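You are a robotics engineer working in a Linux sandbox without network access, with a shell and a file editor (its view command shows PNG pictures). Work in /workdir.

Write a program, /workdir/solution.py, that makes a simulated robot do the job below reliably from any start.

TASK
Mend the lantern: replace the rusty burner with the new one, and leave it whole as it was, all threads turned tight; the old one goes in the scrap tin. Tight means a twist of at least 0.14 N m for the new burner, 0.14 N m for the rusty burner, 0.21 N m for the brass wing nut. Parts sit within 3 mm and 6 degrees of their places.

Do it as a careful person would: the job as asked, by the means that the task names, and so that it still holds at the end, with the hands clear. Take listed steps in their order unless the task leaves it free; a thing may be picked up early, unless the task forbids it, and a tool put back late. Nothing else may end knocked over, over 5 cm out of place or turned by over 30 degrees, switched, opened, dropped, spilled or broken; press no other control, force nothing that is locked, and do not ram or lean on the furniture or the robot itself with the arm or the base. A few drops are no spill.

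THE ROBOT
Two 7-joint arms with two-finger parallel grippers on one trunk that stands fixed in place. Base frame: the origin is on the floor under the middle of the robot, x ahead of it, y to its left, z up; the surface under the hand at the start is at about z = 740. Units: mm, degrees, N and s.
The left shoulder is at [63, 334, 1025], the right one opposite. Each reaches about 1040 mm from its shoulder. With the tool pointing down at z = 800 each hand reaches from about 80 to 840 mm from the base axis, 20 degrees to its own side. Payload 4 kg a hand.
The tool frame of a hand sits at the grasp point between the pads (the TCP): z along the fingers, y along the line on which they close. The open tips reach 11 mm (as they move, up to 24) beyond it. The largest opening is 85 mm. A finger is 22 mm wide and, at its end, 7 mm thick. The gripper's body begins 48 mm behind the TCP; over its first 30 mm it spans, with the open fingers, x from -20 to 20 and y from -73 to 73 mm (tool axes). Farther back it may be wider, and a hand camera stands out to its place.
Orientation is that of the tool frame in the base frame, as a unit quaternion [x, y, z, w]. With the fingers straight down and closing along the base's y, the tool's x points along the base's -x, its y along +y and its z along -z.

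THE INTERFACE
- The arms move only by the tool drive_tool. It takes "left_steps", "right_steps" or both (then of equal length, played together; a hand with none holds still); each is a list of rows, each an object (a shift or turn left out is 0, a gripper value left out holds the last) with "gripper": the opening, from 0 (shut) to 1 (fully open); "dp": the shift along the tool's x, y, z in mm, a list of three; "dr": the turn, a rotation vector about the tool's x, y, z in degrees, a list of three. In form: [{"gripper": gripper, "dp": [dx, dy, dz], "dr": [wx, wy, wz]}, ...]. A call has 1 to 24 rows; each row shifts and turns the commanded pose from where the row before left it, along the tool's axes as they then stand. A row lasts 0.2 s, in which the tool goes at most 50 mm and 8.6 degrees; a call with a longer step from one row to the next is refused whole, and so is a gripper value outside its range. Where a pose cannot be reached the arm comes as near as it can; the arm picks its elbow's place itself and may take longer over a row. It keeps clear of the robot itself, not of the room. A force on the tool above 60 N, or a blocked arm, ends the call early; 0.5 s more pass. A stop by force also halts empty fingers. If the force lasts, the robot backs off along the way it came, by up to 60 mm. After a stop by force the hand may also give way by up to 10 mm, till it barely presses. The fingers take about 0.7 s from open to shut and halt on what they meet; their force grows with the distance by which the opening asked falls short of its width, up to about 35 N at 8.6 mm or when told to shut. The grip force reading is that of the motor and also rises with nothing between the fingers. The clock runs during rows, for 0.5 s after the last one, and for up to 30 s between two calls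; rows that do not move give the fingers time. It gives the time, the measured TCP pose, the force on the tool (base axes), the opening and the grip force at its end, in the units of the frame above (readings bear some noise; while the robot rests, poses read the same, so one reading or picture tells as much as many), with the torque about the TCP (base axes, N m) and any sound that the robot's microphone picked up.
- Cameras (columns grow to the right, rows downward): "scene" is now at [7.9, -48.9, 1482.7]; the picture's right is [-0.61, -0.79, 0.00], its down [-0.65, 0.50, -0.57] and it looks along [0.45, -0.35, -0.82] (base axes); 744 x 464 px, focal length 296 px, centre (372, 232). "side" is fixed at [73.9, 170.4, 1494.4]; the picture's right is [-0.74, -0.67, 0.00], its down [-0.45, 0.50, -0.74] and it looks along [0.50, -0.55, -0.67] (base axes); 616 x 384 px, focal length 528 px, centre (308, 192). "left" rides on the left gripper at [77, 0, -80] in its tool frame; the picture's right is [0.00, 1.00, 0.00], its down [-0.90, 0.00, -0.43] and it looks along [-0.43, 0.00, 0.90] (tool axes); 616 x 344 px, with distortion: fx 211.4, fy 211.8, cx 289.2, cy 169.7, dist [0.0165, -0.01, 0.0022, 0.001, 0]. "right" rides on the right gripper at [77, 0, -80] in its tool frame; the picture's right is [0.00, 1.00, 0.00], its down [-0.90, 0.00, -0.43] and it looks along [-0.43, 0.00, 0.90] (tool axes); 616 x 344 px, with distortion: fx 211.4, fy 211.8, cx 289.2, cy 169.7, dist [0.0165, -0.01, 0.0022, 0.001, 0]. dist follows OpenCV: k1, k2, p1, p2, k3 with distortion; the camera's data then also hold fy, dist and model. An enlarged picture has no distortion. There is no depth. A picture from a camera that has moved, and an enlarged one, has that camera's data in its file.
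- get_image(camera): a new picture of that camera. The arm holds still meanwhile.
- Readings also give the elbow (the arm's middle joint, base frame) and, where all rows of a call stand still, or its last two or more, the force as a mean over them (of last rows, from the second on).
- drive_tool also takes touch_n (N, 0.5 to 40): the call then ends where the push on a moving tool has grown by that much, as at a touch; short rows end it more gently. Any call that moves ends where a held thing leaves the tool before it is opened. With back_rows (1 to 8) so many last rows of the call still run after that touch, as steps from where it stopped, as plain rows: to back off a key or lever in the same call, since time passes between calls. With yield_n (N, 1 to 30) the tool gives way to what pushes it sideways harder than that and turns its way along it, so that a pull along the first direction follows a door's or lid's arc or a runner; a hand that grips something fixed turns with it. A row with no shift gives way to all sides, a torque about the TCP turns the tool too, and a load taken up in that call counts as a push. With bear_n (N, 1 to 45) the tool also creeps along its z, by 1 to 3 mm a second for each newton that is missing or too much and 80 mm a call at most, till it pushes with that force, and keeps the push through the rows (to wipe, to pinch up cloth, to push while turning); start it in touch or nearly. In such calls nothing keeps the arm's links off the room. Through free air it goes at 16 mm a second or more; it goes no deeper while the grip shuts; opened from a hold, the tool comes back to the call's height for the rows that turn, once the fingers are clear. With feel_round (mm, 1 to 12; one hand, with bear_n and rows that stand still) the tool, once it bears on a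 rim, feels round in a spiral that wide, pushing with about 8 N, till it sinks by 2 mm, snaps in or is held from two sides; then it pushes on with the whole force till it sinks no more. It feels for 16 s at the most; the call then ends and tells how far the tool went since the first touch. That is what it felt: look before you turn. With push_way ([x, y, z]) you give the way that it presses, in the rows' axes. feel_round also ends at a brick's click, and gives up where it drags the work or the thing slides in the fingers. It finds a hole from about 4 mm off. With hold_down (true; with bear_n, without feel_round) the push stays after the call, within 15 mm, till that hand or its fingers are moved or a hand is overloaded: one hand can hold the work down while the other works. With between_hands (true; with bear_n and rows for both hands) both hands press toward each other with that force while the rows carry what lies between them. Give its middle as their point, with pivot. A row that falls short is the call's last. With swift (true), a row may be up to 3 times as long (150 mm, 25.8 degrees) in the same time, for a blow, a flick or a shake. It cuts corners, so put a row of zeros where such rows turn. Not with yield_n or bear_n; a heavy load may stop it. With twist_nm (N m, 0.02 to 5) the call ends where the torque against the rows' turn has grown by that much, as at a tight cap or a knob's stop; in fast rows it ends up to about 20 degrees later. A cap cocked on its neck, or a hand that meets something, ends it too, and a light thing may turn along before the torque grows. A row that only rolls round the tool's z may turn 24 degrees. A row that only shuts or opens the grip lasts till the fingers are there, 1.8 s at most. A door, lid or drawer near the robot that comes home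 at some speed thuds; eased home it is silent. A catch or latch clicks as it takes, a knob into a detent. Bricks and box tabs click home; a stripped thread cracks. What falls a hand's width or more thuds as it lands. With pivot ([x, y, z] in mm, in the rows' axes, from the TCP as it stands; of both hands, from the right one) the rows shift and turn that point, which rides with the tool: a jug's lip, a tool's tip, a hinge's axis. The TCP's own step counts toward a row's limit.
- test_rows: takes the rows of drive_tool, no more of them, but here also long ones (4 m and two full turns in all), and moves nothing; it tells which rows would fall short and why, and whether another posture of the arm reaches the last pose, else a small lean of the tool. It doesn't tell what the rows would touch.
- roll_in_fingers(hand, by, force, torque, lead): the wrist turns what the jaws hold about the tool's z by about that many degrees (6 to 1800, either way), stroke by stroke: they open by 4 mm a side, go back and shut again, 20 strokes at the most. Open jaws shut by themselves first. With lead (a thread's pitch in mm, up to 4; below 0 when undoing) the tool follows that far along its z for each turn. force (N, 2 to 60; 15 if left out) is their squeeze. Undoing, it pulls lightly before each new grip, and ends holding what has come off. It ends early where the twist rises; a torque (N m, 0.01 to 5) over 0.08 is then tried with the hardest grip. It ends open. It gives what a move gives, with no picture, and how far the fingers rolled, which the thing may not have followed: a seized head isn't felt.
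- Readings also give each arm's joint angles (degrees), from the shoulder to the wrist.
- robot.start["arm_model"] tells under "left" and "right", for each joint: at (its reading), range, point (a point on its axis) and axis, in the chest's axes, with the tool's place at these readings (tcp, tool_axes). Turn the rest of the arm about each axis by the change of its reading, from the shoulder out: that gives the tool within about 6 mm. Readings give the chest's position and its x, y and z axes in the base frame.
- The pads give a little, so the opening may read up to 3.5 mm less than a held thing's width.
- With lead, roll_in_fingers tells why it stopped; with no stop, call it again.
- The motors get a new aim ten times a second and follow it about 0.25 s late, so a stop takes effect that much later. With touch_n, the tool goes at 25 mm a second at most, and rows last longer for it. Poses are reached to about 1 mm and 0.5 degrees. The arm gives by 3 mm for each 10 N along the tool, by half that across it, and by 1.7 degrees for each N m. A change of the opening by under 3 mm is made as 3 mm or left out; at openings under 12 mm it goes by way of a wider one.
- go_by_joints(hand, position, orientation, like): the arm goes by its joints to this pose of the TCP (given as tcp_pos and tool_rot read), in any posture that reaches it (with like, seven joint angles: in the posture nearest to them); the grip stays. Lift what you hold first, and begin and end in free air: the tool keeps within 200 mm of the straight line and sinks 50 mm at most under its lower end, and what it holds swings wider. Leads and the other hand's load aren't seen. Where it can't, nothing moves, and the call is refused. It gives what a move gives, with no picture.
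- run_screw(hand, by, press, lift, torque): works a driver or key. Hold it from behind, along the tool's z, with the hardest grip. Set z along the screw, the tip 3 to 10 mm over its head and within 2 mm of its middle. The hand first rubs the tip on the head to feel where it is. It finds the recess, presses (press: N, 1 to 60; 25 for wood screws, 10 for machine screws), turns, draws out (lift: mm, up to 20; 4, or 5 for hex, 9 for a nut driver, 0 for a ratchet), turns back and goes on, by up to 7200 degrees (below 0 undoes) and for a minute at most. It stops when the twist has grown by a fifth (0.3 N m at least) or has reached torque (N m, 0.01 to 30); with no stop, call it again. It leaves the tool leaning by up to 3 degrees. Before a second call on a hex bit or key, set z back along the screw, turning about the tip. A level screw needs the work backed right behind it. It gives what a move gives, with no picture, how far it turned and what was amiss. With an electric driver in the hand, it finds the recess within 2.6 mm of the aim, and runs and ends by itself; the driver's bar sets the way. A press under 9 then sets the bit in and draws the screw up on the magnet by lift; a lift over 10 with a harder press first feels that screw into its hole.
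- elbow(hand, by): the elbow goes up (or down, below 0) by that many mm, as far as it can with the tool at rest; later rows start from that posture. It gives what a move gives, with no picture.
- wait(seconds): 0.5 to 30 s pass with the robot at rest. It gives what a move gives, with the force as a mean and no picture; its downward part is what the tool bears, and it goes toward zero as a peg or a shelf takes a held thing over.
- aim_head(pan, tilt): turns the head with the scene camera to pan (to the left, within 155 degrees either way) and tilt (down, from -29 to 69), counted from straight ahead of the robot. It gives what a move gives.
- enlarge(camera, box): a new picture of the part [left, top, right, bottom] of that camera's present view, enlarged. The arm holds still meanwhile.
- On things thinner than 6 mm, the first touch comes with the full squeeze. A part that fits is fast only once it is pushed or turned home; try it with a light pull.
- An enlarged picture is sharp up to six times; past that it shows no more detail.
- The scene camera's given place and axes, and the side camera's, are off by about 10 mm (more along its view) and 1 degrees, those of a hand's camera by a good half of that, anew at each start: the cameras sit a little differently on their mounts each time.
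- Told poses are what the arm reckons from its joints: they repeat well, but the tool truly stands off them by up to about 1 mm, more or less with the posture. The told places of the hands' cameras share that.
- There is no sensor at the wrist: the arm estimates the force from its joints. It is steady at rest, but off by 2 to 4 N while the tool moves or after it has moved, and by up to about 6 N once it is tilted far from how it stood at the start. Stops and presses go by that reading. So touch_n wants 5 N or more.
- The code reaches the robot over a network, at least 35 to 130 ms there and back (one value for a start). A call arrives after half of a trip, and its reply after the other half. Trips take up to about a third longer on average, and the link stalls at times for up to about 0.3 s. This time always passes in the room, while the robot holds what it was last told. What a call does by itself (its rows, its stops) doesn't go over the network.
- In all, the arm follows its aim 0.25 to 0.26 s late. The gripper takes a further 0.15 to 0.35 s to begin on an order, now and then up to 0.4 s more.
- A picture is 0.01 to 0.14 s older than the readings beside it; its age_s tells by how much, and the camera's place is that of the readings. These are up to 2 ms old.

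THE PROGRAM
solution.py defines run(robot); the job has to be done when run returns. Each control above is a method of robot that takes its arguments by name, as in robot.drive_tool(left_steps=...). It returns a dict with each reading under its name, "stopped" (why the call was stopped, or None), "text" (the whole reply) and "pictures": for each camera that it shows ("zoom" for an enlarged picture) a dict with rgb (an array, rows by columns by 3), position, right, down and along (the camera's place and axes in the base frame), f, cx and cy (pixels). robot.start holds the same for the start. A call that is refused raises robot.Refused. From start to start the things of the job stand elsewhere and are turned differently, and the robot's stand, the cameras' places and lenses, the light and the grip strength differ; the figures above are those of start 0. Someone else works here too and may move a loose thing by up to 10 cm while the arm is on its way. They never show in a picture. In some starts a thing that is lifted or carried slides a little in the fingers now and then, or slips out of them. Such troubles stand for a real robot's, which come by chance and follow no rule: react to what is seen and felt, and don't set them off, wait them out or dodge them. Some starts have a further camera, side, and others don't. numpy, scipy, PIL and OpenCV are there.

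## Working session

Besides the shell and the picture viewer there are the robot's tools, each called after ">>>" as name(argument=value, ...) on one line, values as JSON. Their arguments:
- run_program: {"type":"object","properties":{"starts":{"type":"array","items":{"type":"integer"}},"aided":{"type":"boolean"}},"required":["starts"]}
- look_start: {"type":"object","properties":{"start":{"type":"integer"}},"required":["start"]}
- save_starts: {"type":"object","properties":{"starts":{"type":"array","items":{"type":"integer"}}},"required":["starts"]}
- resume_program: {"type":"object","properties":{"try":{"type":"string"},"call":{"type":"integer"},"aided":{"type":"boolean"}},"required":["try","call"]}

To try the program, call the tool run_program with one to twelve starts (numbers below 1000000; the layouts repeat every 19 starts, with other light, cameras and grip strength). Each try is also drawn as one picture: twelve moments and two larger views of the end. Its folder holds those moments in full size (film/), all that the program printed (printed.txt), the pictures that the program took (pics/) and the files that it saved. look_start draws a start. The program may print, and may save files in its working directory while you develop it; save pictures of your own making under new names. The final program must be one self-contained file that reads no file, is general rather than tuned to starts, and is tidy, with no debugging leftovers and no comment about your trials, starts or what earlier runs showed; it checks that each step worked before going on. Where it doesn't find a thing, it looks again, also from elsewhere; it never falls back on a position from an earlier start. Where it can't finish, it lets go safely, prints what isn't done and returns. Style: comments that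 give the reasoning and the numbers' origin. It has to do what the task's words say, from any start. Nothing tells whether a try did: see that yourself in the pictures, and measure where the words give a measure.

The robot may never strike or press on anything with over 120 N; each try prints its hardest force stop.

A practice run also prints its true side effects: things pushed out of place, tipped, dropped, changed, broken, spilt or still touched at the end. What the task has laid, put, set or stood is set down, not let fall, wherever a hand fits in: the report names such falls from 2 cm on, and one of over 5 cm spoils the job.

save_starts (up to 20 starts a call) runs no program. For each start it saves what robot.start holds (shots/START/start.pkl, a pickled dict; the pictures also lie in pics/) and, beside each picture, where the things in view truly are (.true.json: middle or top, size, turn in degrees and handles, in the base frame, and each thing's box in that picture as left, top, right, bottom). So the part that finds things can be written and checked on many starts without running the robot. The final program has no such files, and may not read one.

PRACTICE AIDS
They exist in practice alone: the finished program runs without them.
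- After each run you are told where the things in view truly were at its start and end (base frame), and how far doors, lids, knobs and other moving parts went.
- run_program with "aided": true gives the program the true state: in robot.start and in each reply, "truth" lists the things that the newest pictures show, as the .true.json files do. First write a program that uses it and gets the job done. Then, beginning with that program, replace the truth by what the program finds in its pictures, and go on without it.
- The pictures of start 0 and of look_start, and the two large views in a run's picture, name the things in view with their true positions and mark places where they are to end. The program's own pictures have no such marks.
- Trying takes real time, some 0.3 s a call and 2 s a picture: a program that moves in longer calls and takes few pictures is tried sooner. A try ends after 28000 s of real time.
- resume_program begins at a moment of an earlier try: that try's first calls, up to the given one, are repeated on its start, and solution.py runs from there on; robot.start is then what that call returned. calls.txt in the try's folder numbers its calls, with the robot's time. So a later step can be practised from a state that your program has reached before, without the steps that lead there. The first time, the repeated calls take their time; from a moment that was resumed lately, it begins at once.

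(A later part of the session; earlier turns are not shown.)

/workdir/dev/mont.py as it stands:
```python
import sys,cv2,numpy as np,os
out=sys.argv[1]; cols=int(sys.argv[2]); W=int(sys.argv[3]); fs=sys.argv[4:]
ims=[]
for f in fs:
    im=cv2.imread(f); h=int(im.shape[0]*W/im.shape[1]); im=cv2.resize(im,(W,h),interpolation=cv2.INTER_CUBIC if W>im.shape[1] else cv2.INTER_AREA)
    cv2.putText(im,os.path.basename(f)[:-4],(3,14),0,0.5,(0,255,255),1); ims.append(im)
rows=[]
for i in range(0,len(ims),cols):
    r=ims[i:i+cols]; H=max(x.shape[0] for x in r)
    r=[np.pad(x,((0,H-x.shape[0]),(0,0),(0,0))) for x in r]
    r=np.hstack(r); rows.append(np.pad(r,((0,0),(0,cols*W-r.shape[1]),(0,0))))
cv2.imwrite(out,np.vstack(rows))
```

View /tmp/m.jpg

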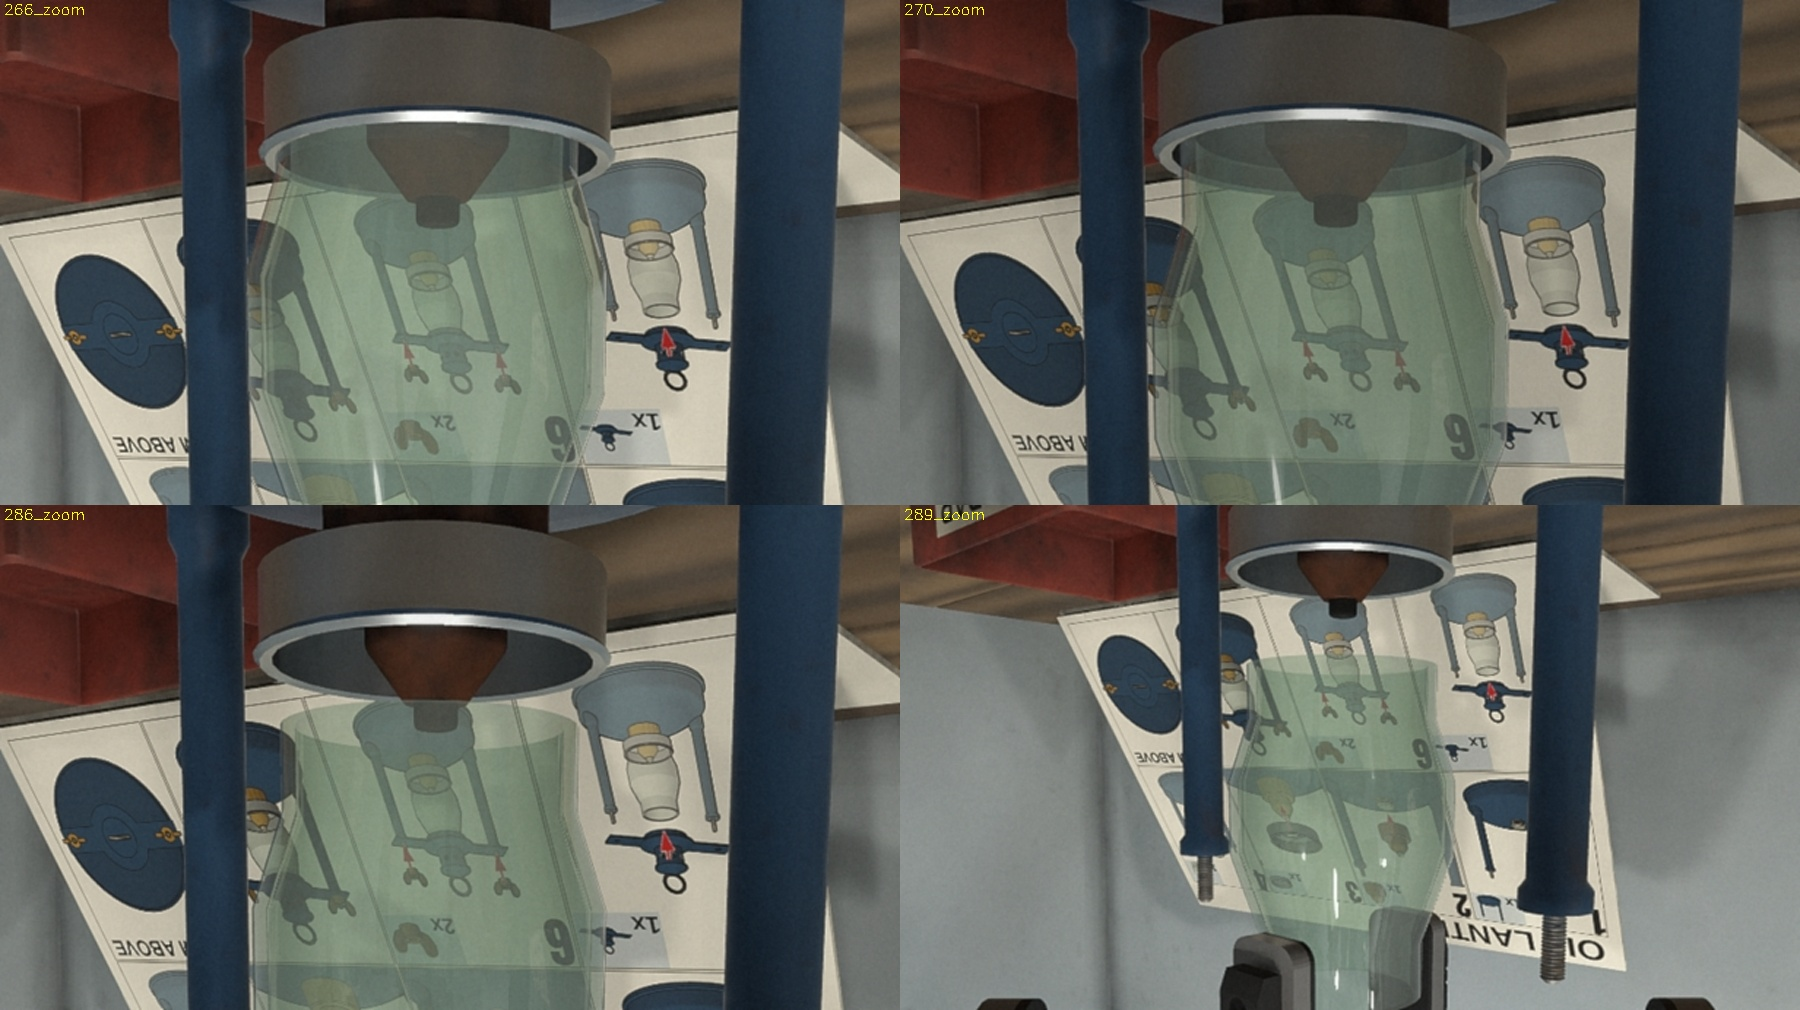

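```bash
cd /workdir && ls && cat dev/base.py && cat dev/tools.py && cat solution.py | tail -80
```

```text
dev
pics
runs
shots
solution.py
start0
tab.py
import numpy as np, math, cv2, pickle
from scipy.spatial.transform import Rotation as Rot

def down(yaw=0.0):
    return (Rot.from_euler('z', yaw, degrees=True) * Rot.from_quat([0,1,0,0]))
def yaw_of(R):
    y=R.apply([0,1,0]); return math.degrees(math.atan2(-y[0],y[1]))
def f1(v): return '['+' '.join('%.1f'%x for x in v)+']'
def f2(v): return '['+' '.join('%.2f'%x for x in v)+']'
class Arm:
    def __init__(s, bot, h):
        s.b=bot; s.h=h; s.sync()
    def get(s,k): return s.b.last[s.h+'_'+k]
    @property
    def pos(s): return np.array(s.get('tcp_pos'),float)
    @property
    def rot(s): return Rot.from_quat(s.get('tool_rot'))
    @property
    def j7(s): return s.get('joint angles')[6]
    def sync(s): s.p=s.pos; s.R=s.rot
    def drive(s,rows,**k):
        for i in range(0,len(rows),24):
            part=rows[i:i+24]
            o=s.b.call('drive_tool',**{s.h+'_steps':part},**k)
            for r in part:
                s.p=s.p+s.R.apply(r.get('dp',[0,0,0])); s.R=s.R*Rot.from_rotvec(r.get('dr',[0,0,0]),degrees=True)
            if o['stopped'] or 'bear_n' in k or 'yield_n' in k: s.sync()
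            if o['stopped']: break
        return o
    def rows(s,p,R=None,step=40.,turn=8.,grip=None,spin=None):
        R=s.R if R is None else R
        p=np.array(p,float)
        if spin is None: rv=(s.R.inv()*R).as_rotvec(degrees=True)
        else: rv=np.array([0,0,-spin])
        n=max(1,int(math.ceil(max(np.linalg.norm(p-s.p)/step,np.linalg.norm(rv)/turn))))
        out=[]; Rc=s.R; pc=s.p
        for i in range(1,n+1):
            dp=np.round(Rc.inv().apply(s.p+(p-s.p)*i/n-pc),1)
            dr=np.round((Rc.inv()*s.R*Rot.from_rotvec(rv*i/n,degrees=True)).as_rotvec(degrees=True),2)
            row={'dp':dp.tolist(),'dr':dr.tolist()}
            if grip is not None: row['gripper']=grip/85.
            out.append(row); pc=pc+Rc.apply(dp); Rc=Rc*Rot.from_rotvec(dr,degrees=True)
        return out
    def move(s,p,R=None,step=40.,turn=8.,grip=None,spin=None,**k):
        return s.drive(s.rows(p,R,step,turn,grip,spin),**k)
    def by(s,d,**k): return s.move(s.p+np.array(d,float),**k)
    def spin(s,deg,dz=0,turn=8,**k):
        return s.move(s.p+[0,0,dz],spin=deg,turn=turn,**k)
    def grip(s,w,n=1):
        return s.drive([{'gripper':w/85.}]*n)
    def show(s,tag='',names=()):
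        o=s.b.last; z=s.rot.apply([0,0,1])
        t=''
        for x in o.get('truth',[]):
            if any(n in x['name'] for n in names) and 'centre' in x: t+=' |%s %s y%s t%s'%(x['name'].split()[-1],' '.join('%g'%v for v in x['centre']),x['yaw'],x['tilt'])
        known=('left_','right_','chest','head','t','stopped','text','truth','pictures')
        ex={k:v for k,v in o.items() if not (k.startswith(known[:4]) or k in known[4:] or 'joints allow' in k)}
        print(tag,'t%.0f'%o['t'],f1(s.pos),'y%.1f'%yaw_of(s.rot),'l',f1(np.degrees(z[:2])),'F',f1(s.get('wrist_force')),'T',f2(s.get('wrist_torque')),'w',s.get('width'),s.get('grasp_force'),'J7',s.j7,o['stopped'] or '',ex or '',t)
class Bot:
    def __init__(s, robot):
        s.r = robot; s.last = robot.start
        s.L=Arm(s,'left'); s.R=Arm(s,'right')
    def call(s, name, **k):
        o = getattr(s.r, name)(**k)
        if 'left_tcp_pos' in o: s.last = o
        return o
    def zoom(s,cam,P,half,asp=1.3):
        pic=s.r.get_image(camera=cam)['pictures'][cam]
        u,v=project(pic,P)
        return s.r.enlarge(camera=cam,box=[int(u-half*asp),int(v-half),int(u+half*asp),int(v+half)])['pictures']['zoom']
def project(pic,P):
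    d=np.array(P,float)-pic['position']
    z=d@pic['along']
    return np.stack([pic['cx']+pic['f']*(d@pic['right'])/z, pic['cy']+pic.get('fy',pic['f'])*(d@pic['down'])/z],-1)
def truth(b,name,near=None):
    c=[x for x in b.last['truth'] if name in x['name'] and 'centre' in x]
    if near is not None: c.sort(key=lambda x:np.linalg.norm(np.array(x['centre'][:2])-near[:2]))
    return np.array(c[0]['centre'],float),c[0]['yaw']
def tank(b):
    return [x for x in b.last['truth'] if 'tank' in x['name']][0]
def sh(A,tag,name='nut'):
    b=A.b; tk=tank(b)
    try:
        c=[x for x in b.last['truth'] if name in x['name'] and 'centre' in x]; c.sort(key=lambda x:np.linalg.norm(np.array(x['centre'][:2])-A.pos[:2])); c=c[0]; c='%s y%g t%g'%(' '.join('%g'%v for v in c['centre']),c['yaw'],c['tilt'])
    except Exception: c='?'
    print(tag,f1(A.pos),'y%.1f'%yaw_of(A.rot),'F',f1(A.get('wrist_force')),'Tz',A.get('wrist_torque')[2],'w',A.get('width'),'|',c,'| tank',' '.join('%g'%v for v in tk['centre'][:2]),'y%g t%g'%(tk['yaw'],tk['tilt']),[l[:70] for l in b.last['text'].split('\n') if not l.startswith(('left','right','chest','head','t:'))] or '')
def goto(A,p,R=None,**k):
    p=np.array(p,float); A.move(p,R,**k)
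    for i in range(2):
        e=p-A.pos
        if np.linalg.norm(e)<0.5: break
        q=A.p+e
        r=A.rows(q+[0,0,2.5]); d=A.R.inv().apply([0,0,-2.5]).round(1).tolist()
        A.drive(r+[{'dp':d}])
def turn_to(A,yaw,p=None,**k):
    d=(yaw-yaw_of(A.R)+180)%360-180
    s=1 if A.h=='right' else -1
    if abs(A.j7+s*d)>172: d-=360*np.sign(d)
    A.move(A.p if p is None else p,spin=d,turn=22.5 if p is None else 8,**k)
def hold(b,c,phi,e=45):
    L=b.L; a=np.radians(phi); e=np.radians(e)
    u=np.array([np.cos(a),np.sin(a),0]); z=-u*np.cos(e)-np.array([0,0,np.sin(e)]); x=u*np.sin(e)-np.array([0,0,np.cos(e)])
    R=Rot.from_matrix(np.stack([x,np.cross(z,x),z],1))
    tip=np.array([c[0],c[1],778.])+u*48
    tcp=tip-24*z-11*x
    L.move([450,200,1050],grip=0); L.move(L.p,spin=phi+180-yaw_of(L.R)); L.show('L')
    L.move(tcp+u*90+[0,0,60],R); L.show('L'); L.move(tcp+[0,0,12]); L.show('L')
    L.by([0,0,-25],step=2,touch_n=6); L.show('Ltouch')
    L.by([0,0,-4]); L.show('Lpress',('tank',))
def s2(A,tag,names=('glass globe','globe cup')):
    t={x['name']:x for x in A.b.last['truth'] if 'centre' in x}
    print(tag,'t%.1f'%A.b.last['t'],f1(A.pos),'Fz',A.get('wrist_force')[2],A.get('width'),*['| %s y%g t%g'%(' '.join('%g'%v for v in t[n]['centre']),t[n]['yaw'],t[n]['tilt']) for n in names],[l[:60] for l in A.b.last['text'].split('\n') if not l.startswith(('left','right','chest','head','t:'))] or '')
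import sys,json,cv2,numpy as np
sys.path.insert(0,'/workdir/dev')
from base import *
def load(f):
    j=json.load(open(f[:-4]+'.json')); p={k:(np.array(v,float) if isinstance(v,list) else v) for k,v in j.items()}
    p['rgb']=cv2.imread(f)[...,::-1].copy(); return p
def rect(pic,O,U,V,ur,vr,S=8,step=5):
    uu,vv=np.meshgrid(np.arange(ur[0],ur[1],1/S),np.arange(vr[1],vr[0],-1/S))
    P=np.array(O,float)+uu[...,None]*np.array(U)+vv[...,None]*np.array(V)
    uv=project(pic,P).astype(np.float32)
    im=cv2.remap(pic['rgb'][...,::-1].copy(),uv[...,0],uv[...,1],cv2.INTER_CUBIC)
    g=im.copy()
    for u in range(int(np.ceil(ur[0]/step))*step,int(ur[1]),step):
        x=int(round((u-ur[0])*S)); cv2.line(g,(x,0),(x,9999),(0,255,0),1)
        if u%(2*step)==0: cv2.putText(im,str(u),(x+2,12),0,0.45,(0,255,255),1); cv2.putText(g,str(u),(x+2,12),0,0.45,(0,255,255),1)
    for v in range(int(np.ceil(vr[0]/step))*step,int(vr[1]),step):
        y=int(round((vr[1]-v)*S)); cv2.line(g,(0,y),(9999,y),(0,255,0),1)
        if v%(2*step)==0: cv2.putText(im,str(v),(0,y-2),0,0.45,(0,255,255),1); cv2.putText(g,str(v),(0,y-2),0,0.45,(0,255,255),1)
    return cv2.addWeighted(im,0.65,g,0.35,0)
    def spin(s,deg,dz=0,turn=8,**k):
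        return s.move(s.p+[0,0,dz],spin=deg,turn=turn,**k)
    def grip(s,w,n=1):
        return s.drive([{'gripper':w/85.}]*n)
    def show(s,tag='',names=()):
        o=s.b.last; z=s.rot.apply([0,0,1])
        t=''
        for x in o.get('truth',[]):
            if any(n in x['name'] for n in names) and 'centre' in x: t+=' |%s %s y%s t%s'%(x['name'].split()[-1],' '.join('%g'%v for v in x['centre']),x['yaw'],x['tilt'])
        known=('left_','right_','chest','head','t','stopped','text','truth','pictures')
        ex={k:v for k,v in o.items() if not (k.startswith(known[:4]) or k in known[4:] or 'joints allow' in k)}
        print(tag,'t%.0f'%o['t'],f1(s.pos),'y%.1f'%yaw_of(s.rot),'l',f1(np.degrees(z[:2])),'F',f1(s.get('wrist_force')),'T',f2(s.get('wrist_torque')),'w',s.get('width'),s.get('grasp_force'),'J7',s.j7,o['stopped'] or '',ex or '',t)
class Bot:
    def __init__(s, robot):
        s.r = robot; s.last = robot.start
        s.L=Arm(s,'left'); s.R=Arm(s,'right')
    def call(s, name, **k):
        o = getattr(s.r, name)(**k)
        if 'left_tcp_pos' in o: s.last = o
        return o
    def zoom(s,cam,P,half,asp=1.3):
        pic=s.r.get_image(camera=cam)['pictures'][cam]
        u,v=project(pic,P)
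        return s.r.enlarge(camera=cam,box=[int(u-half*asp),int(v-half),int(u+half*asp),int(v+half)])['pictures']['zoom']
def project(pic,P):
    d=np.array(P,float)-pic['position']
    z=d@pic['along']
    return np.stack([pic['cx']+pic['f']*(d@pic['right'])/z, pic['cy']+pic.get('fy',pic['f'])*(d@pic['down'])/z],-1)
def truth(b,name,near=None):
    c=[x for x in b.last['truth'] if name in x['name'] and 'centre' in x]
    if near is not None: c.sort(key=lambda x:np.linalg.norm(np.array(x['centre'][:2])-near[:2]))
    return np.array(c[0]['centre'],float),c[0]['yaw']
def tank(b):
    return [x for x in b.last['truth'] if 'tank' in x['name']][0]
def sh(A,tag,name='nut'):
    b=A.b; tk=tank(b)
    try:
        c=[x for x in b.last['truth'] if name in x['name'] and 'centre' in x]; c.sort(key=lambda x:np.linalg.norm(np.array(x['centre'][:2])-A.pos[:2])); c=c[0]; c='%s y%g t%g'%(' '.join('%g'%v for v in c['centre']),c['yaw'],c['tilt'])
    except Exception: c='?'
    print(tag,f1(A.pos),'y%.1f'%yaw_of(A.rot),'F',f1(A.get('wrist_force')),'Tz',A.get('wrist_torque')[2],'w',A.get('width'),'|',c,'| tank',' '.join('%g'%v for v in tk['centre'][:2]),'y%g t%g'%(tk['yaw'],tk['tilt']),[l[:70] for l in b.last['text'].split('\n') if not l.startswith(('left','right','chest','head','t:'))] or '')
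def goto(A,p,R=None,**k):
    p=np.array(p,float); A.move(p,R,**k)
    for i in range(2):
        e=p-A.pos
        if np.linalg.norm(e)<0.5: break
        q=A.p+e
        r=A.rows(q+[0,0,2.5]); d=A.R.inv().apply([0,0,-2.5]).round(1).tolist()
        A.drive(r+[{'dp':d}])
def turn_to(A,yaw,p=None,**k):
    d=(yaw-yaw_of(A.R)+180)%360-180
    s=1 if A.h=='right' else -1
    if abs(A.j7+s*d)>172: d-=360*np.sign(d)
    A.move(A.p if p is None else p,spin=d,turn=22.5 if p is None else 8,**k)
def hold(b,c,phi,e=45):
    L=b.L; a=np.radians(phi); e=np.radians(e)
    u=np.array([np.cos(a),np.sin(a),0]); z=-u*np.cos(e)-np.array([0,0,np.sin(e)]); x=u*np.sin(e)-np.array([0,0,np.cos(e)])
    R=Rot.from_matrix(np.stack([x,np.cross(z,x),z],1))
    tip=np.array([c[0],c[1],778.])+u*48
    tcp=tip-24*z-11*x
    L.move([450,200,1050],grip=0); L.move(L.p,spin=phi+180-yaw_of(L.R)); L.show('L')
    L.move(tcp+u*90+[0,0,60],R); L.show('L'); L.move(tcp+[0,0,12]); L.show('L')
    L.by([0,0,-25],step=2,touch_n=6); L.show('Ltouch')
    L.by([0,0,-4]); L.show('Lpress',('tank',))
def s2(A,tag,names=('glass globe','globe cup')):
    t={x['name']:x for x in A.b.last['truth'] if 'centre' in x}
    print(tag,'t%.1f'%A.b.last['t'],f1(A.pos),'Fz',A.get('wrist_force')[2],A.get('width'),*['| %s y%g t%g'%(' '.join('%g'%v for v in t[n]['centre']),t[n]['yaw'],t[n]['tilt']) for n in names],[l[:60] for l in A.b.last['text'].split('\n') if not l.startswith(('left','right','chest','head','t:'))] or '')
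def run(robot):
    b=Bot(robot); A=b.R; L=b.L
    A.R=down(yaw_of(A.rot)); R0=A.R
    L.move(L.p+[-60,50,60],grip=85)
    z=np.array([0.72,-0.62,-0.3]); z/=np.linalg.norm(z); x=np.cross(np.cross(z,[0,0,1.]),z); x/=np.linalg.norm(x)
    R=Rot.from_matrix(np.stack([-x,np.cross(z,-x),z],1))
    L.move(np.array([532,-273,870])-z*100,R); L.show('L')
    b.zoom('left',[532,-273,825],45)
    A.grip(0); p=A.p.copy()
    A.by([0,0,8]); s2(A,'up'); b.zoom('left',[532,-273,825],45)
    for i in range(12):
        b.call('wait',seconds=0.5); s2(A,'w')
    A.by([0,0,12]); s2(A,'up'); b.zoom('left',[532,-273,825],45)
    A.by([0,0,12]); s2(A,'up'); b.zoom('left',[532,-273,855],70)
```

View /workdir/start0/pics/000_scene.png

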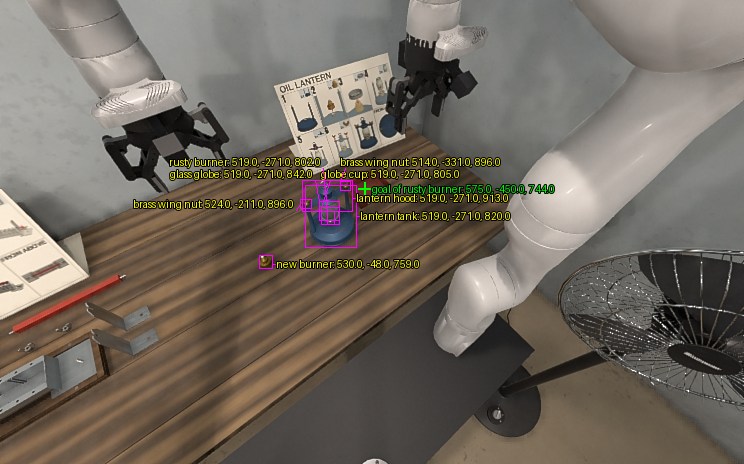

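```bash
cd /workdir && ls runs pics dev; for d in runs/*; do echo $d $(ls $d/pics/*.png 2>/dev/null | wc -l); done; cat shots/0/pics/*scene*.true.json | head -120; tail -20 runs/010_start0/calls.txt
```

```text
dev:
base.py
grid.py
mont.py
tools.py

pics:

runs:
002_start0
003_start0
004_start0
005_start0
006_start0
007_start0
008_start0
009_start0
010_start0
011_start0
012_start0
013_start0
runs/002_start0 21
runs/003_start0 13
runs/004_start0 15
runs/005_start0 6
runs/006_start0 8
runs/007_start0 4
runs/008_start0 6
runs/009_start0 11
runs/010_start0 30
runs/011_start0 4
runs/012_start0 2
runs/013_start0 8
{"time_s": 0.0, "things": [{"name": "lantern tank", "centre": [519.0, -271.0, 820.0], "size": [144.0, 144.0, 159.0], "yaw": -95.0, "tilt": 0, "foot_top_z": [740.0, 899.0], "box": [305, 185, 356, 247]}, {"name": "globe cup", "centre": [519.0, -271.0, 805.0], "size": [54.0, 54.0, 13.0], "yaw": -95.0, "tilt": 0, "foot_top_z": [799.0, 812.0], "box": [321, 207, 339, 224]}, {"name": "glass globe", "centre": [519.0, -271.0, 842.0], "size": [56.0, 56.0, 82.0], "yaw": -95.0, "tilt": 0, "foot_top_z": [801.0, 883.0], "box": [319, 201, 339, 220]}, {"name": "lantern hood", "centre": [519.0, -271.0, 913.0], "size": [144.0, 62.0, 73.0], "yaw": -95.0, "tilt": 0, "foot_top_z": [876.0, 950.0], "box": [302, 180, 352, 211]}, {"name": "new burner", "centre": [530.0, -48.0, 759.0], "size": [34.0, 34.0, 38.0], "yaw": -162.0, "tilt": 0, "foot_top_z": [740.0, 778.0], "box": [259, 255, 272, 268]}, {"name": "brass wing nut", "centre": [524.0, -211.0, 896.0], "size": [31.0, 14.0, 20.0], "yaw": -95.0, "tilt": 0, "foot_top_z": [886.0, 906.0], "box": [300, 199, 311, 208]}, {"name": "brass wing nut", "centre": [514.0, -331.0, 896.0], "size": [31.0, 14.0, 20.0], "yaw": -95.0, "tilt": 0, "foot_top_z":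 [886.0, 906.0], "box": [340, 181, 350, 190]}, {"name": "rusty burner", "centre": [519.0, -271.0, 802.0], "size": [34.0, 34.0, 38.0], "yaw": -95.0, "tilt": 0, "foot_top_z": [783.0, 821.0], "box": [327, 211, 334, 224]}, {"name": "scrap tin", "top": [575.0, -450.0, 744.0], "size": [124.0, 94.0], "yaw": -90.0}]}249 374.0 s get_image
250 374.1 s get_image
251 374.2 s enlarge
252 375.4 s drive_tool
253 377.1 s drive_tool
254 378.8 s drive_tool
255 380.1 s drive_tool
256 381.6 s drive_tool
257 382.8 s drive_tool
258 382.9 s get_image
259 384.0 s drive_tool
260 385.8 s drive_tool
261 386.8 s drive_tool
262 386.9 s get_image
263 387.0 s get_image
264 387.1 s enlarge
265 388.1 s drive_tool
266 388.1 s get_image
267 388.2 s get_image
268 388.3 s enlarge
```

```bash
cd /workdir && ls runs/002_start0/pics/*.png | head -30; python dev/mont.py /tmp/m.png 4 460 $(ls runs/002_start0/pics/*.png | head -21)
```

```text
runs/002_start0/pics/000_left.png
runs/002_start0/pics/000_right.png
runs/002_start0/pics/000_scene.png
runs/002_start0/pics/000_side.png
runs/002_start0/pics/001_zoom.png
runs/002_start0/pics/002_zoom.png
runs/002_start0/pics/003_zoom.png
runs/002_start0/pics/005_right.png
runs/002_start0/pics/008_right.png
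runs/002_start0/pics/011_right.png
runs/002_start0/pics/012_zoom.png
runs/002_start0/pics/015_right.png
runs/002_start0/pics/016_zoom.png
runs/002_start0/pics/017_right.png
runs/002_start0/pics/018_zoom.png
runs/002_start0/pics/019_right.png
runs/002_start0/pics/020_zoom.png
runs/002_start0/pics/021_right.png
runs/002_start0/pics/022_zoom.png
runs/002_start0/pics/026_right.png
runs/002_start0/pics/027_zoom.png
```

View /tmp/m.png

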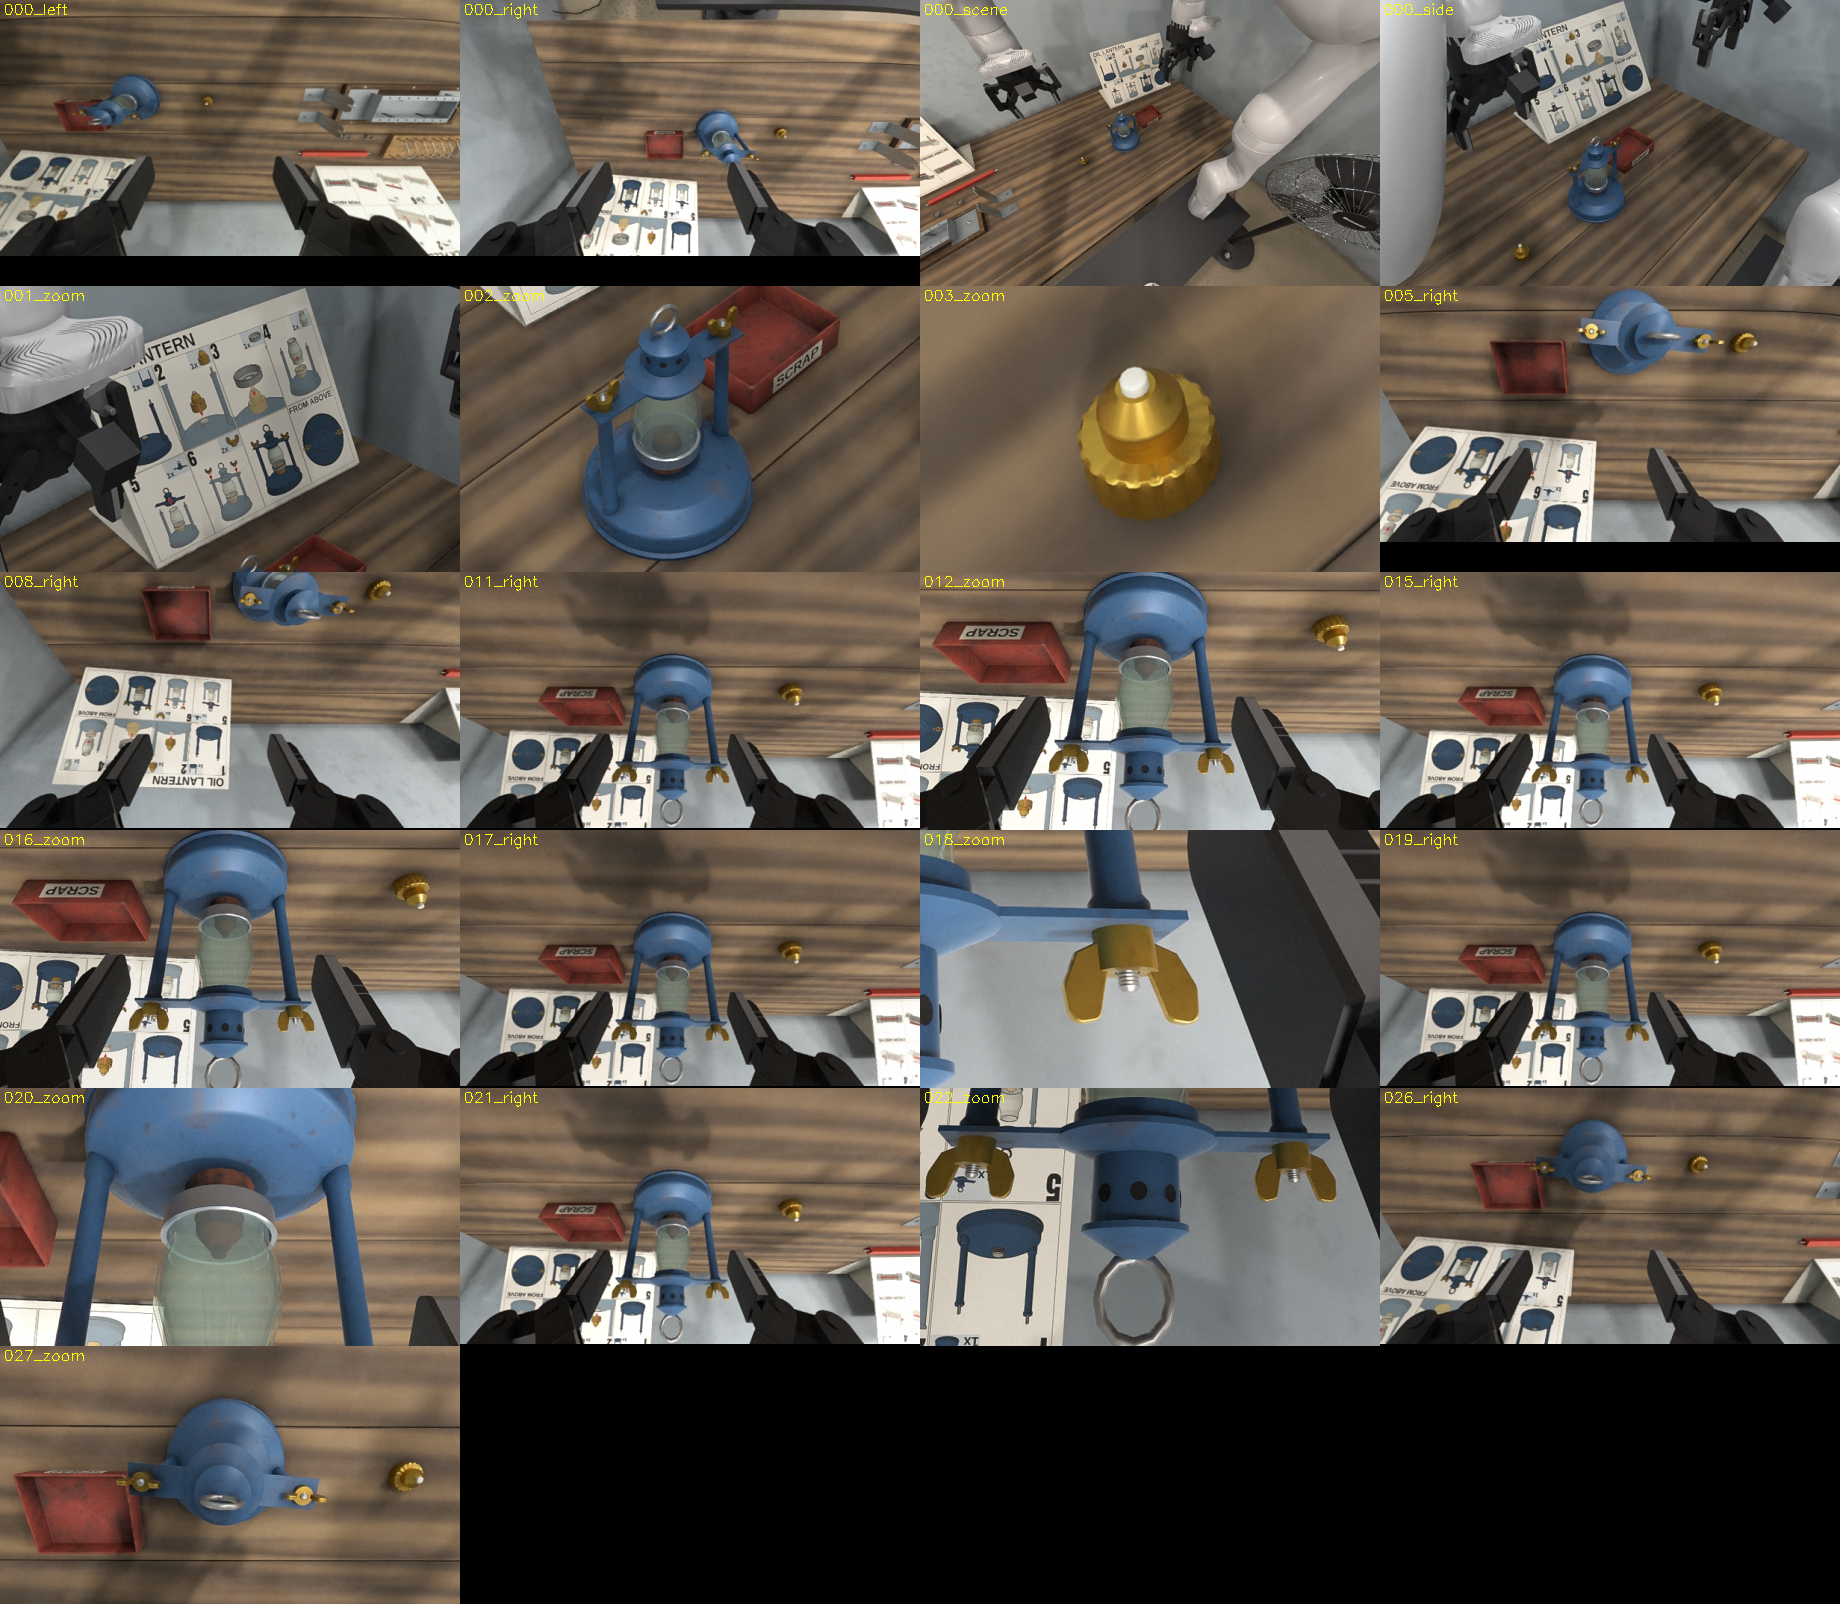

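```bash
cd /workdir && cat runs/013_start0/printed.txt | cut -c1-250; cat runs/010_start0/printed.txt | cut -c1-220 | tail -50; cat runs/013_start0/calls.txt | tail -30
```

```text
L t354 [459.7 -211.0 900.4] y-40.5 l [41.4 -35.5] F [-0.9 -1.0 -1.0] T [0.14 -0.53 -0.14] w 85.3 0.1 J7 -168.5   
up t357.4 [532.2 -273.4 894.8] Fz -2.2 42.2 | 532 -275 849 y-87 t0 | 531 -273 805 y-87 t0 
w t358.6 [532.0 -273.1 895.5] Fz -2.3 42.2 | 532 -275 850 y-87 t0 | 531 -273 805 y-87 t0 
w t359.7 [532.0 -273.1 895.5] Fz -2.3 42.2 | 532 -275 850 y-87 t0 | 531 -273 805 y-87 t0 
w t360.8 [532.0 -273.1 895.5] Fz -2.3 42.2 | 532 -275 850 y-87 t0 | 531 -273 805 y-87 t0 
w t361.8 [532.0 -273.1 895.5] Fz -2.2 42.2 | 532 -275 850 y-87 t0 | 531 -273 805 y-87 t0 
w t362.9 [532.0 -273.1 895.5] Fz -2.2 42.2 | 532 -275 850 y-87 t0 | 531 -273 805 y-87 t0 
w t364.0 [532.0 -273.1 895.5] Fz -2.2 42.2 | 532 -275 850 y-87 t0 | 531 -273 805 y-87 t0 
w t365.1 [532.0 -273.1 895.5] Fz -2.1 42.2 | 532 -275 850 y-87 t0 | 531 -273 805 y-87 t0 
w t366.2 [532.0 -273.1 895.5] Fz -2.3 42.2 | 532 -275 850 y-87 t0 | 531 -273 805 y-87 t0 
w t367.2 [532.0 -273.1 895.5] Fz -2.3 42.2 | 532 -275 850 y-87 t0 | 531 -273 805 y-87 t0 
w t368.3 [532.0 -273.1 895.5] Fz -2.1 42.2 | 532 -275 850 y-87 t0 | 531 -273 805 y-87 t0 
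w t369.4 [532.0 -273.1 895.5] Fz -2.2 42.2 | 532 -275 850 y-87 t0 | 531 -273 805 y-87 t0 
w t370.5 [532.0 -273.1 895.5] Fz -2.3 42.2 | 532 -275 850 y-87 t0 | 531 -273 805 y-87 t0 
up t371.3 [532.1 -273.3 907.4] Fz -2.6 42.2 | 532 -275 862 y-87 t0 | 531 -273 805 y-87 t0 
up t372.2 [532.2 -272.2 919.3] Fz -2.1 42.2 | 532 -274 874 y-87 t0 | 531 -273 805 y-87 t0 
0 [527.9 -213.5 933.4] y-96.2 F [0.5 0.8 -1.8] Tz -0.14 w 13.3 | 528 -214 917 y-117 t0 | tank 532 -273 y-86 t0  
up [527.6 -212.7 983.6] y-96.2 F [-0.6 -0.5 -1.8] Tz -0.01 w 13.3 | 528 -213 967 y-117 t0 | tank 532 -273 y-86 t0  
over [400.4 -500.3 989.4] y-96.1 F [-0.7 2.1 -0.5] Tz -0.05 w 0.0 | 412 -478 750 y-119 t0 | tank 532 -273 y-86 t0 stopped in row 8 (right hand): the held thing left the tool; the commanded pose is now the measured one ['
down [399.2 -499.1 774.2] y-96.0 F [-0.7 1.1 0.1] Tz -0.07 w 0.0 | 413 -476 750 y-118 t0 | tank 532 -273 y-86 t0  
set [400.4 -499.6 763.8] y-96.1 F [-1.5 1.0 1.0] Tz -0.11 w 0.0 | 413 -476 750 y-118 t0 | tank 532 -273 y-86 t0 stopped in row 8 (right hand): the force on the tool changed by as much as was asked; the commanded pose now
left [400.0 -499.9 804.1] y-96.1 F [0.0 0.0 -1.7] Tz 0.0 w 22.1 | 413 -476 750 y-118 t0 | tank 532 -273 y-86 t0  
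hood [530.9 -273.3 925.1] y94.1 F [-1.2 0.9 1.3] Tz -0.08 w 36.7 | 531 -273 913 y-86 t0 | tank 532 -273 y-86 t0  
hood [530.9 -273.4 930.6] y94.1 F [0.4 1.0 -1.8] Tz 0.02 w 36.7 | 531 -273 918 y-86 t0 | tank 532 -273 y-86 t0  
hood [530.9 -273.5 949.9] y94.1 F [-0.2 1.1 -1.0] Tz -0.02 w 36.7 | 531 -273 938 y-86 t0 | tank 532 -273 y-86 t0  
over [378.4 -380.3 964.4] y94.0 F [0.7 1.0 0.9] Tz -0.04 w 36.7 | 378 -380 952 y-86 t0 | tank 532 -273 y-86 t0  
down [379.0 -379.9 796.8] y94.0 F [-0.5 0.4 -0.8] Tz 0.03 w 36.7 | 379 -380 785 y-86 t0 | tank 532 -273 y-86 t0  
set [379.0 -380.2 788.9] y94.1 F [-0.3 1.1 0.8] Tz -0.07 w 36.7 | 379 -380 777 y-86 t0 | tank 532 -273 y-86 t0 stopped in row 6 (right hand): the force on the tool changed by as much as was asked; the commanded pose now 
left [379.1 -379.8 858.8] y94.1 F [-0.9 1.5 0.2] Tz -0.01 w 55.1 | 379 -380 777 y-86 t0 | tank 532 -273 y-86 t0  
globe [532.5 -272.7 886.3] y94.1 F [-0.8 0.2 0.1] Tz -0.06 w 42.8 | 533 -274 842 y-87 t0 | tank 532 -273 y-86 t0  
globe [532.2 -273.3 906.0] y94.1 F [0.3 1.5 -2.0] Tz 0.0 w 42.8 | 532 -275 862 y-87 t0 | tank 532 -273 y-86 t0  
over [350.2 -269.7 995.1] y94.0 F [0.3 -0.1 -1.3] Tz 0.04 w 42.8 | 350 -271 951 y-87 t0 | tank 532 -273 y-86 t0  
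down [349.7 -269.8 832.7] y94.1 F [-0.7 0.1 -1.6] Tz -0.13 w 42.8 | 350 -271 788 y-87 t0 | tank 532 -273 y-86 t0  
set [350.5 -270.1 825.4] y94.1 F [-0.2 0.8 1.1] Tz -0.07 w 42.8 | 351 -271 781 y-87 t0 | tank 532 -273 y-86 t0 stopped in row 6 (right hand): the force on the tool changed by as much as was asked; the commanded pose now 
left [351.3 -269.2 896.4] y94.1 F [-0.2 1.0 -0.8] Tz -0.03 w 66.6 | 351 -271 781 y-87 t0 | tank 532 -273 y-86 t0  
cup [532.2 -272.8 821.5] y123.8 F [-0.6 1.6 -0.1] Tz -0.03 w 66.6 | 446 -513 749 y-84 t7 | tank 532 -273 y-86 t0  
cup [531.7 -273.0 823.0] y123.9 F [-0.3 0.4 1.3] Tz -0.01 w 21.8 | 446 -513 749 y-84 t7 | tank 532 -273 y-86 t0  
cup [532.1 -274.3 852.4] y123.8 F [0.1 0.6 -7.5] Tz -0.03 w 21.8 | 446 -513 749 y-84 t7 | tank 530 -272 y-86 t13  
over [439.4 -459.6 942.5] y123.9 F [-0.5 1.3 -3.7] Tz -0.17 w 21.1 | 446 -513 749 y-84 t7 | tank 436 -456 y-85 t23  
down [449.3 -462.0 831.0] y123.8 F [-0.4 2.2 3.1] Tz -0.1 w 21.8 | 614 -784 746 y28 t0 | tank 450 -462 y-83 t5 stopped in row 5 (right hand): the force on the tool passed its limit at 82 N (the readings are from after th
set [448.9 -462.8 830.8] y123.9 F [-0.5 3.0 -0.4] Tz -0.06 w 21.8 | 614 -784 746 y28 t0 | tank 450 -462 y-83 t5 stopped in row 3 (right hand): the force on the tool changed by as much as was asked; the commanded pose now
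left [447.5 -463.2 900.4] y123.9 F [0.3 0.3 -1.3] Tz -0.1 w 66.3 | 614 -784 746 y28 t0 | tank 451 -462 y-83 t6  ['stops so far: 1, the hardest at 82 N']
219 351.1 s get_image
220 351.2 s get_image
221 351.2 s enlarge
222 351.7 s drive_tool
223 353.1 s drive_tool
224 354.5 s drive_tool
225 354.6 s get_image
226 354.7 s enlarge
227 356.6 s drive_tool
228 357.4 s drive_tool
229 357.4 s get_image
230 357.5 s enlarge
231 358.6 s wait
232 359.7 s wait
233 360.8 s wait
234 361.8 s wait
235 362.9 s wait
236 364.0 s wait
237 365.1 s wait
238 366.2 s wait
239 367.2 s wait
240 368.3 s wait
241 369.4 s wait
242 370.5 s wait
243 371.3 s drive_tool
244 371.3 s get_image
245 371.4 s enlarge
246 372.2 s drive_tool
247 372.3 s get_image
248 372.4 s enlarge
```

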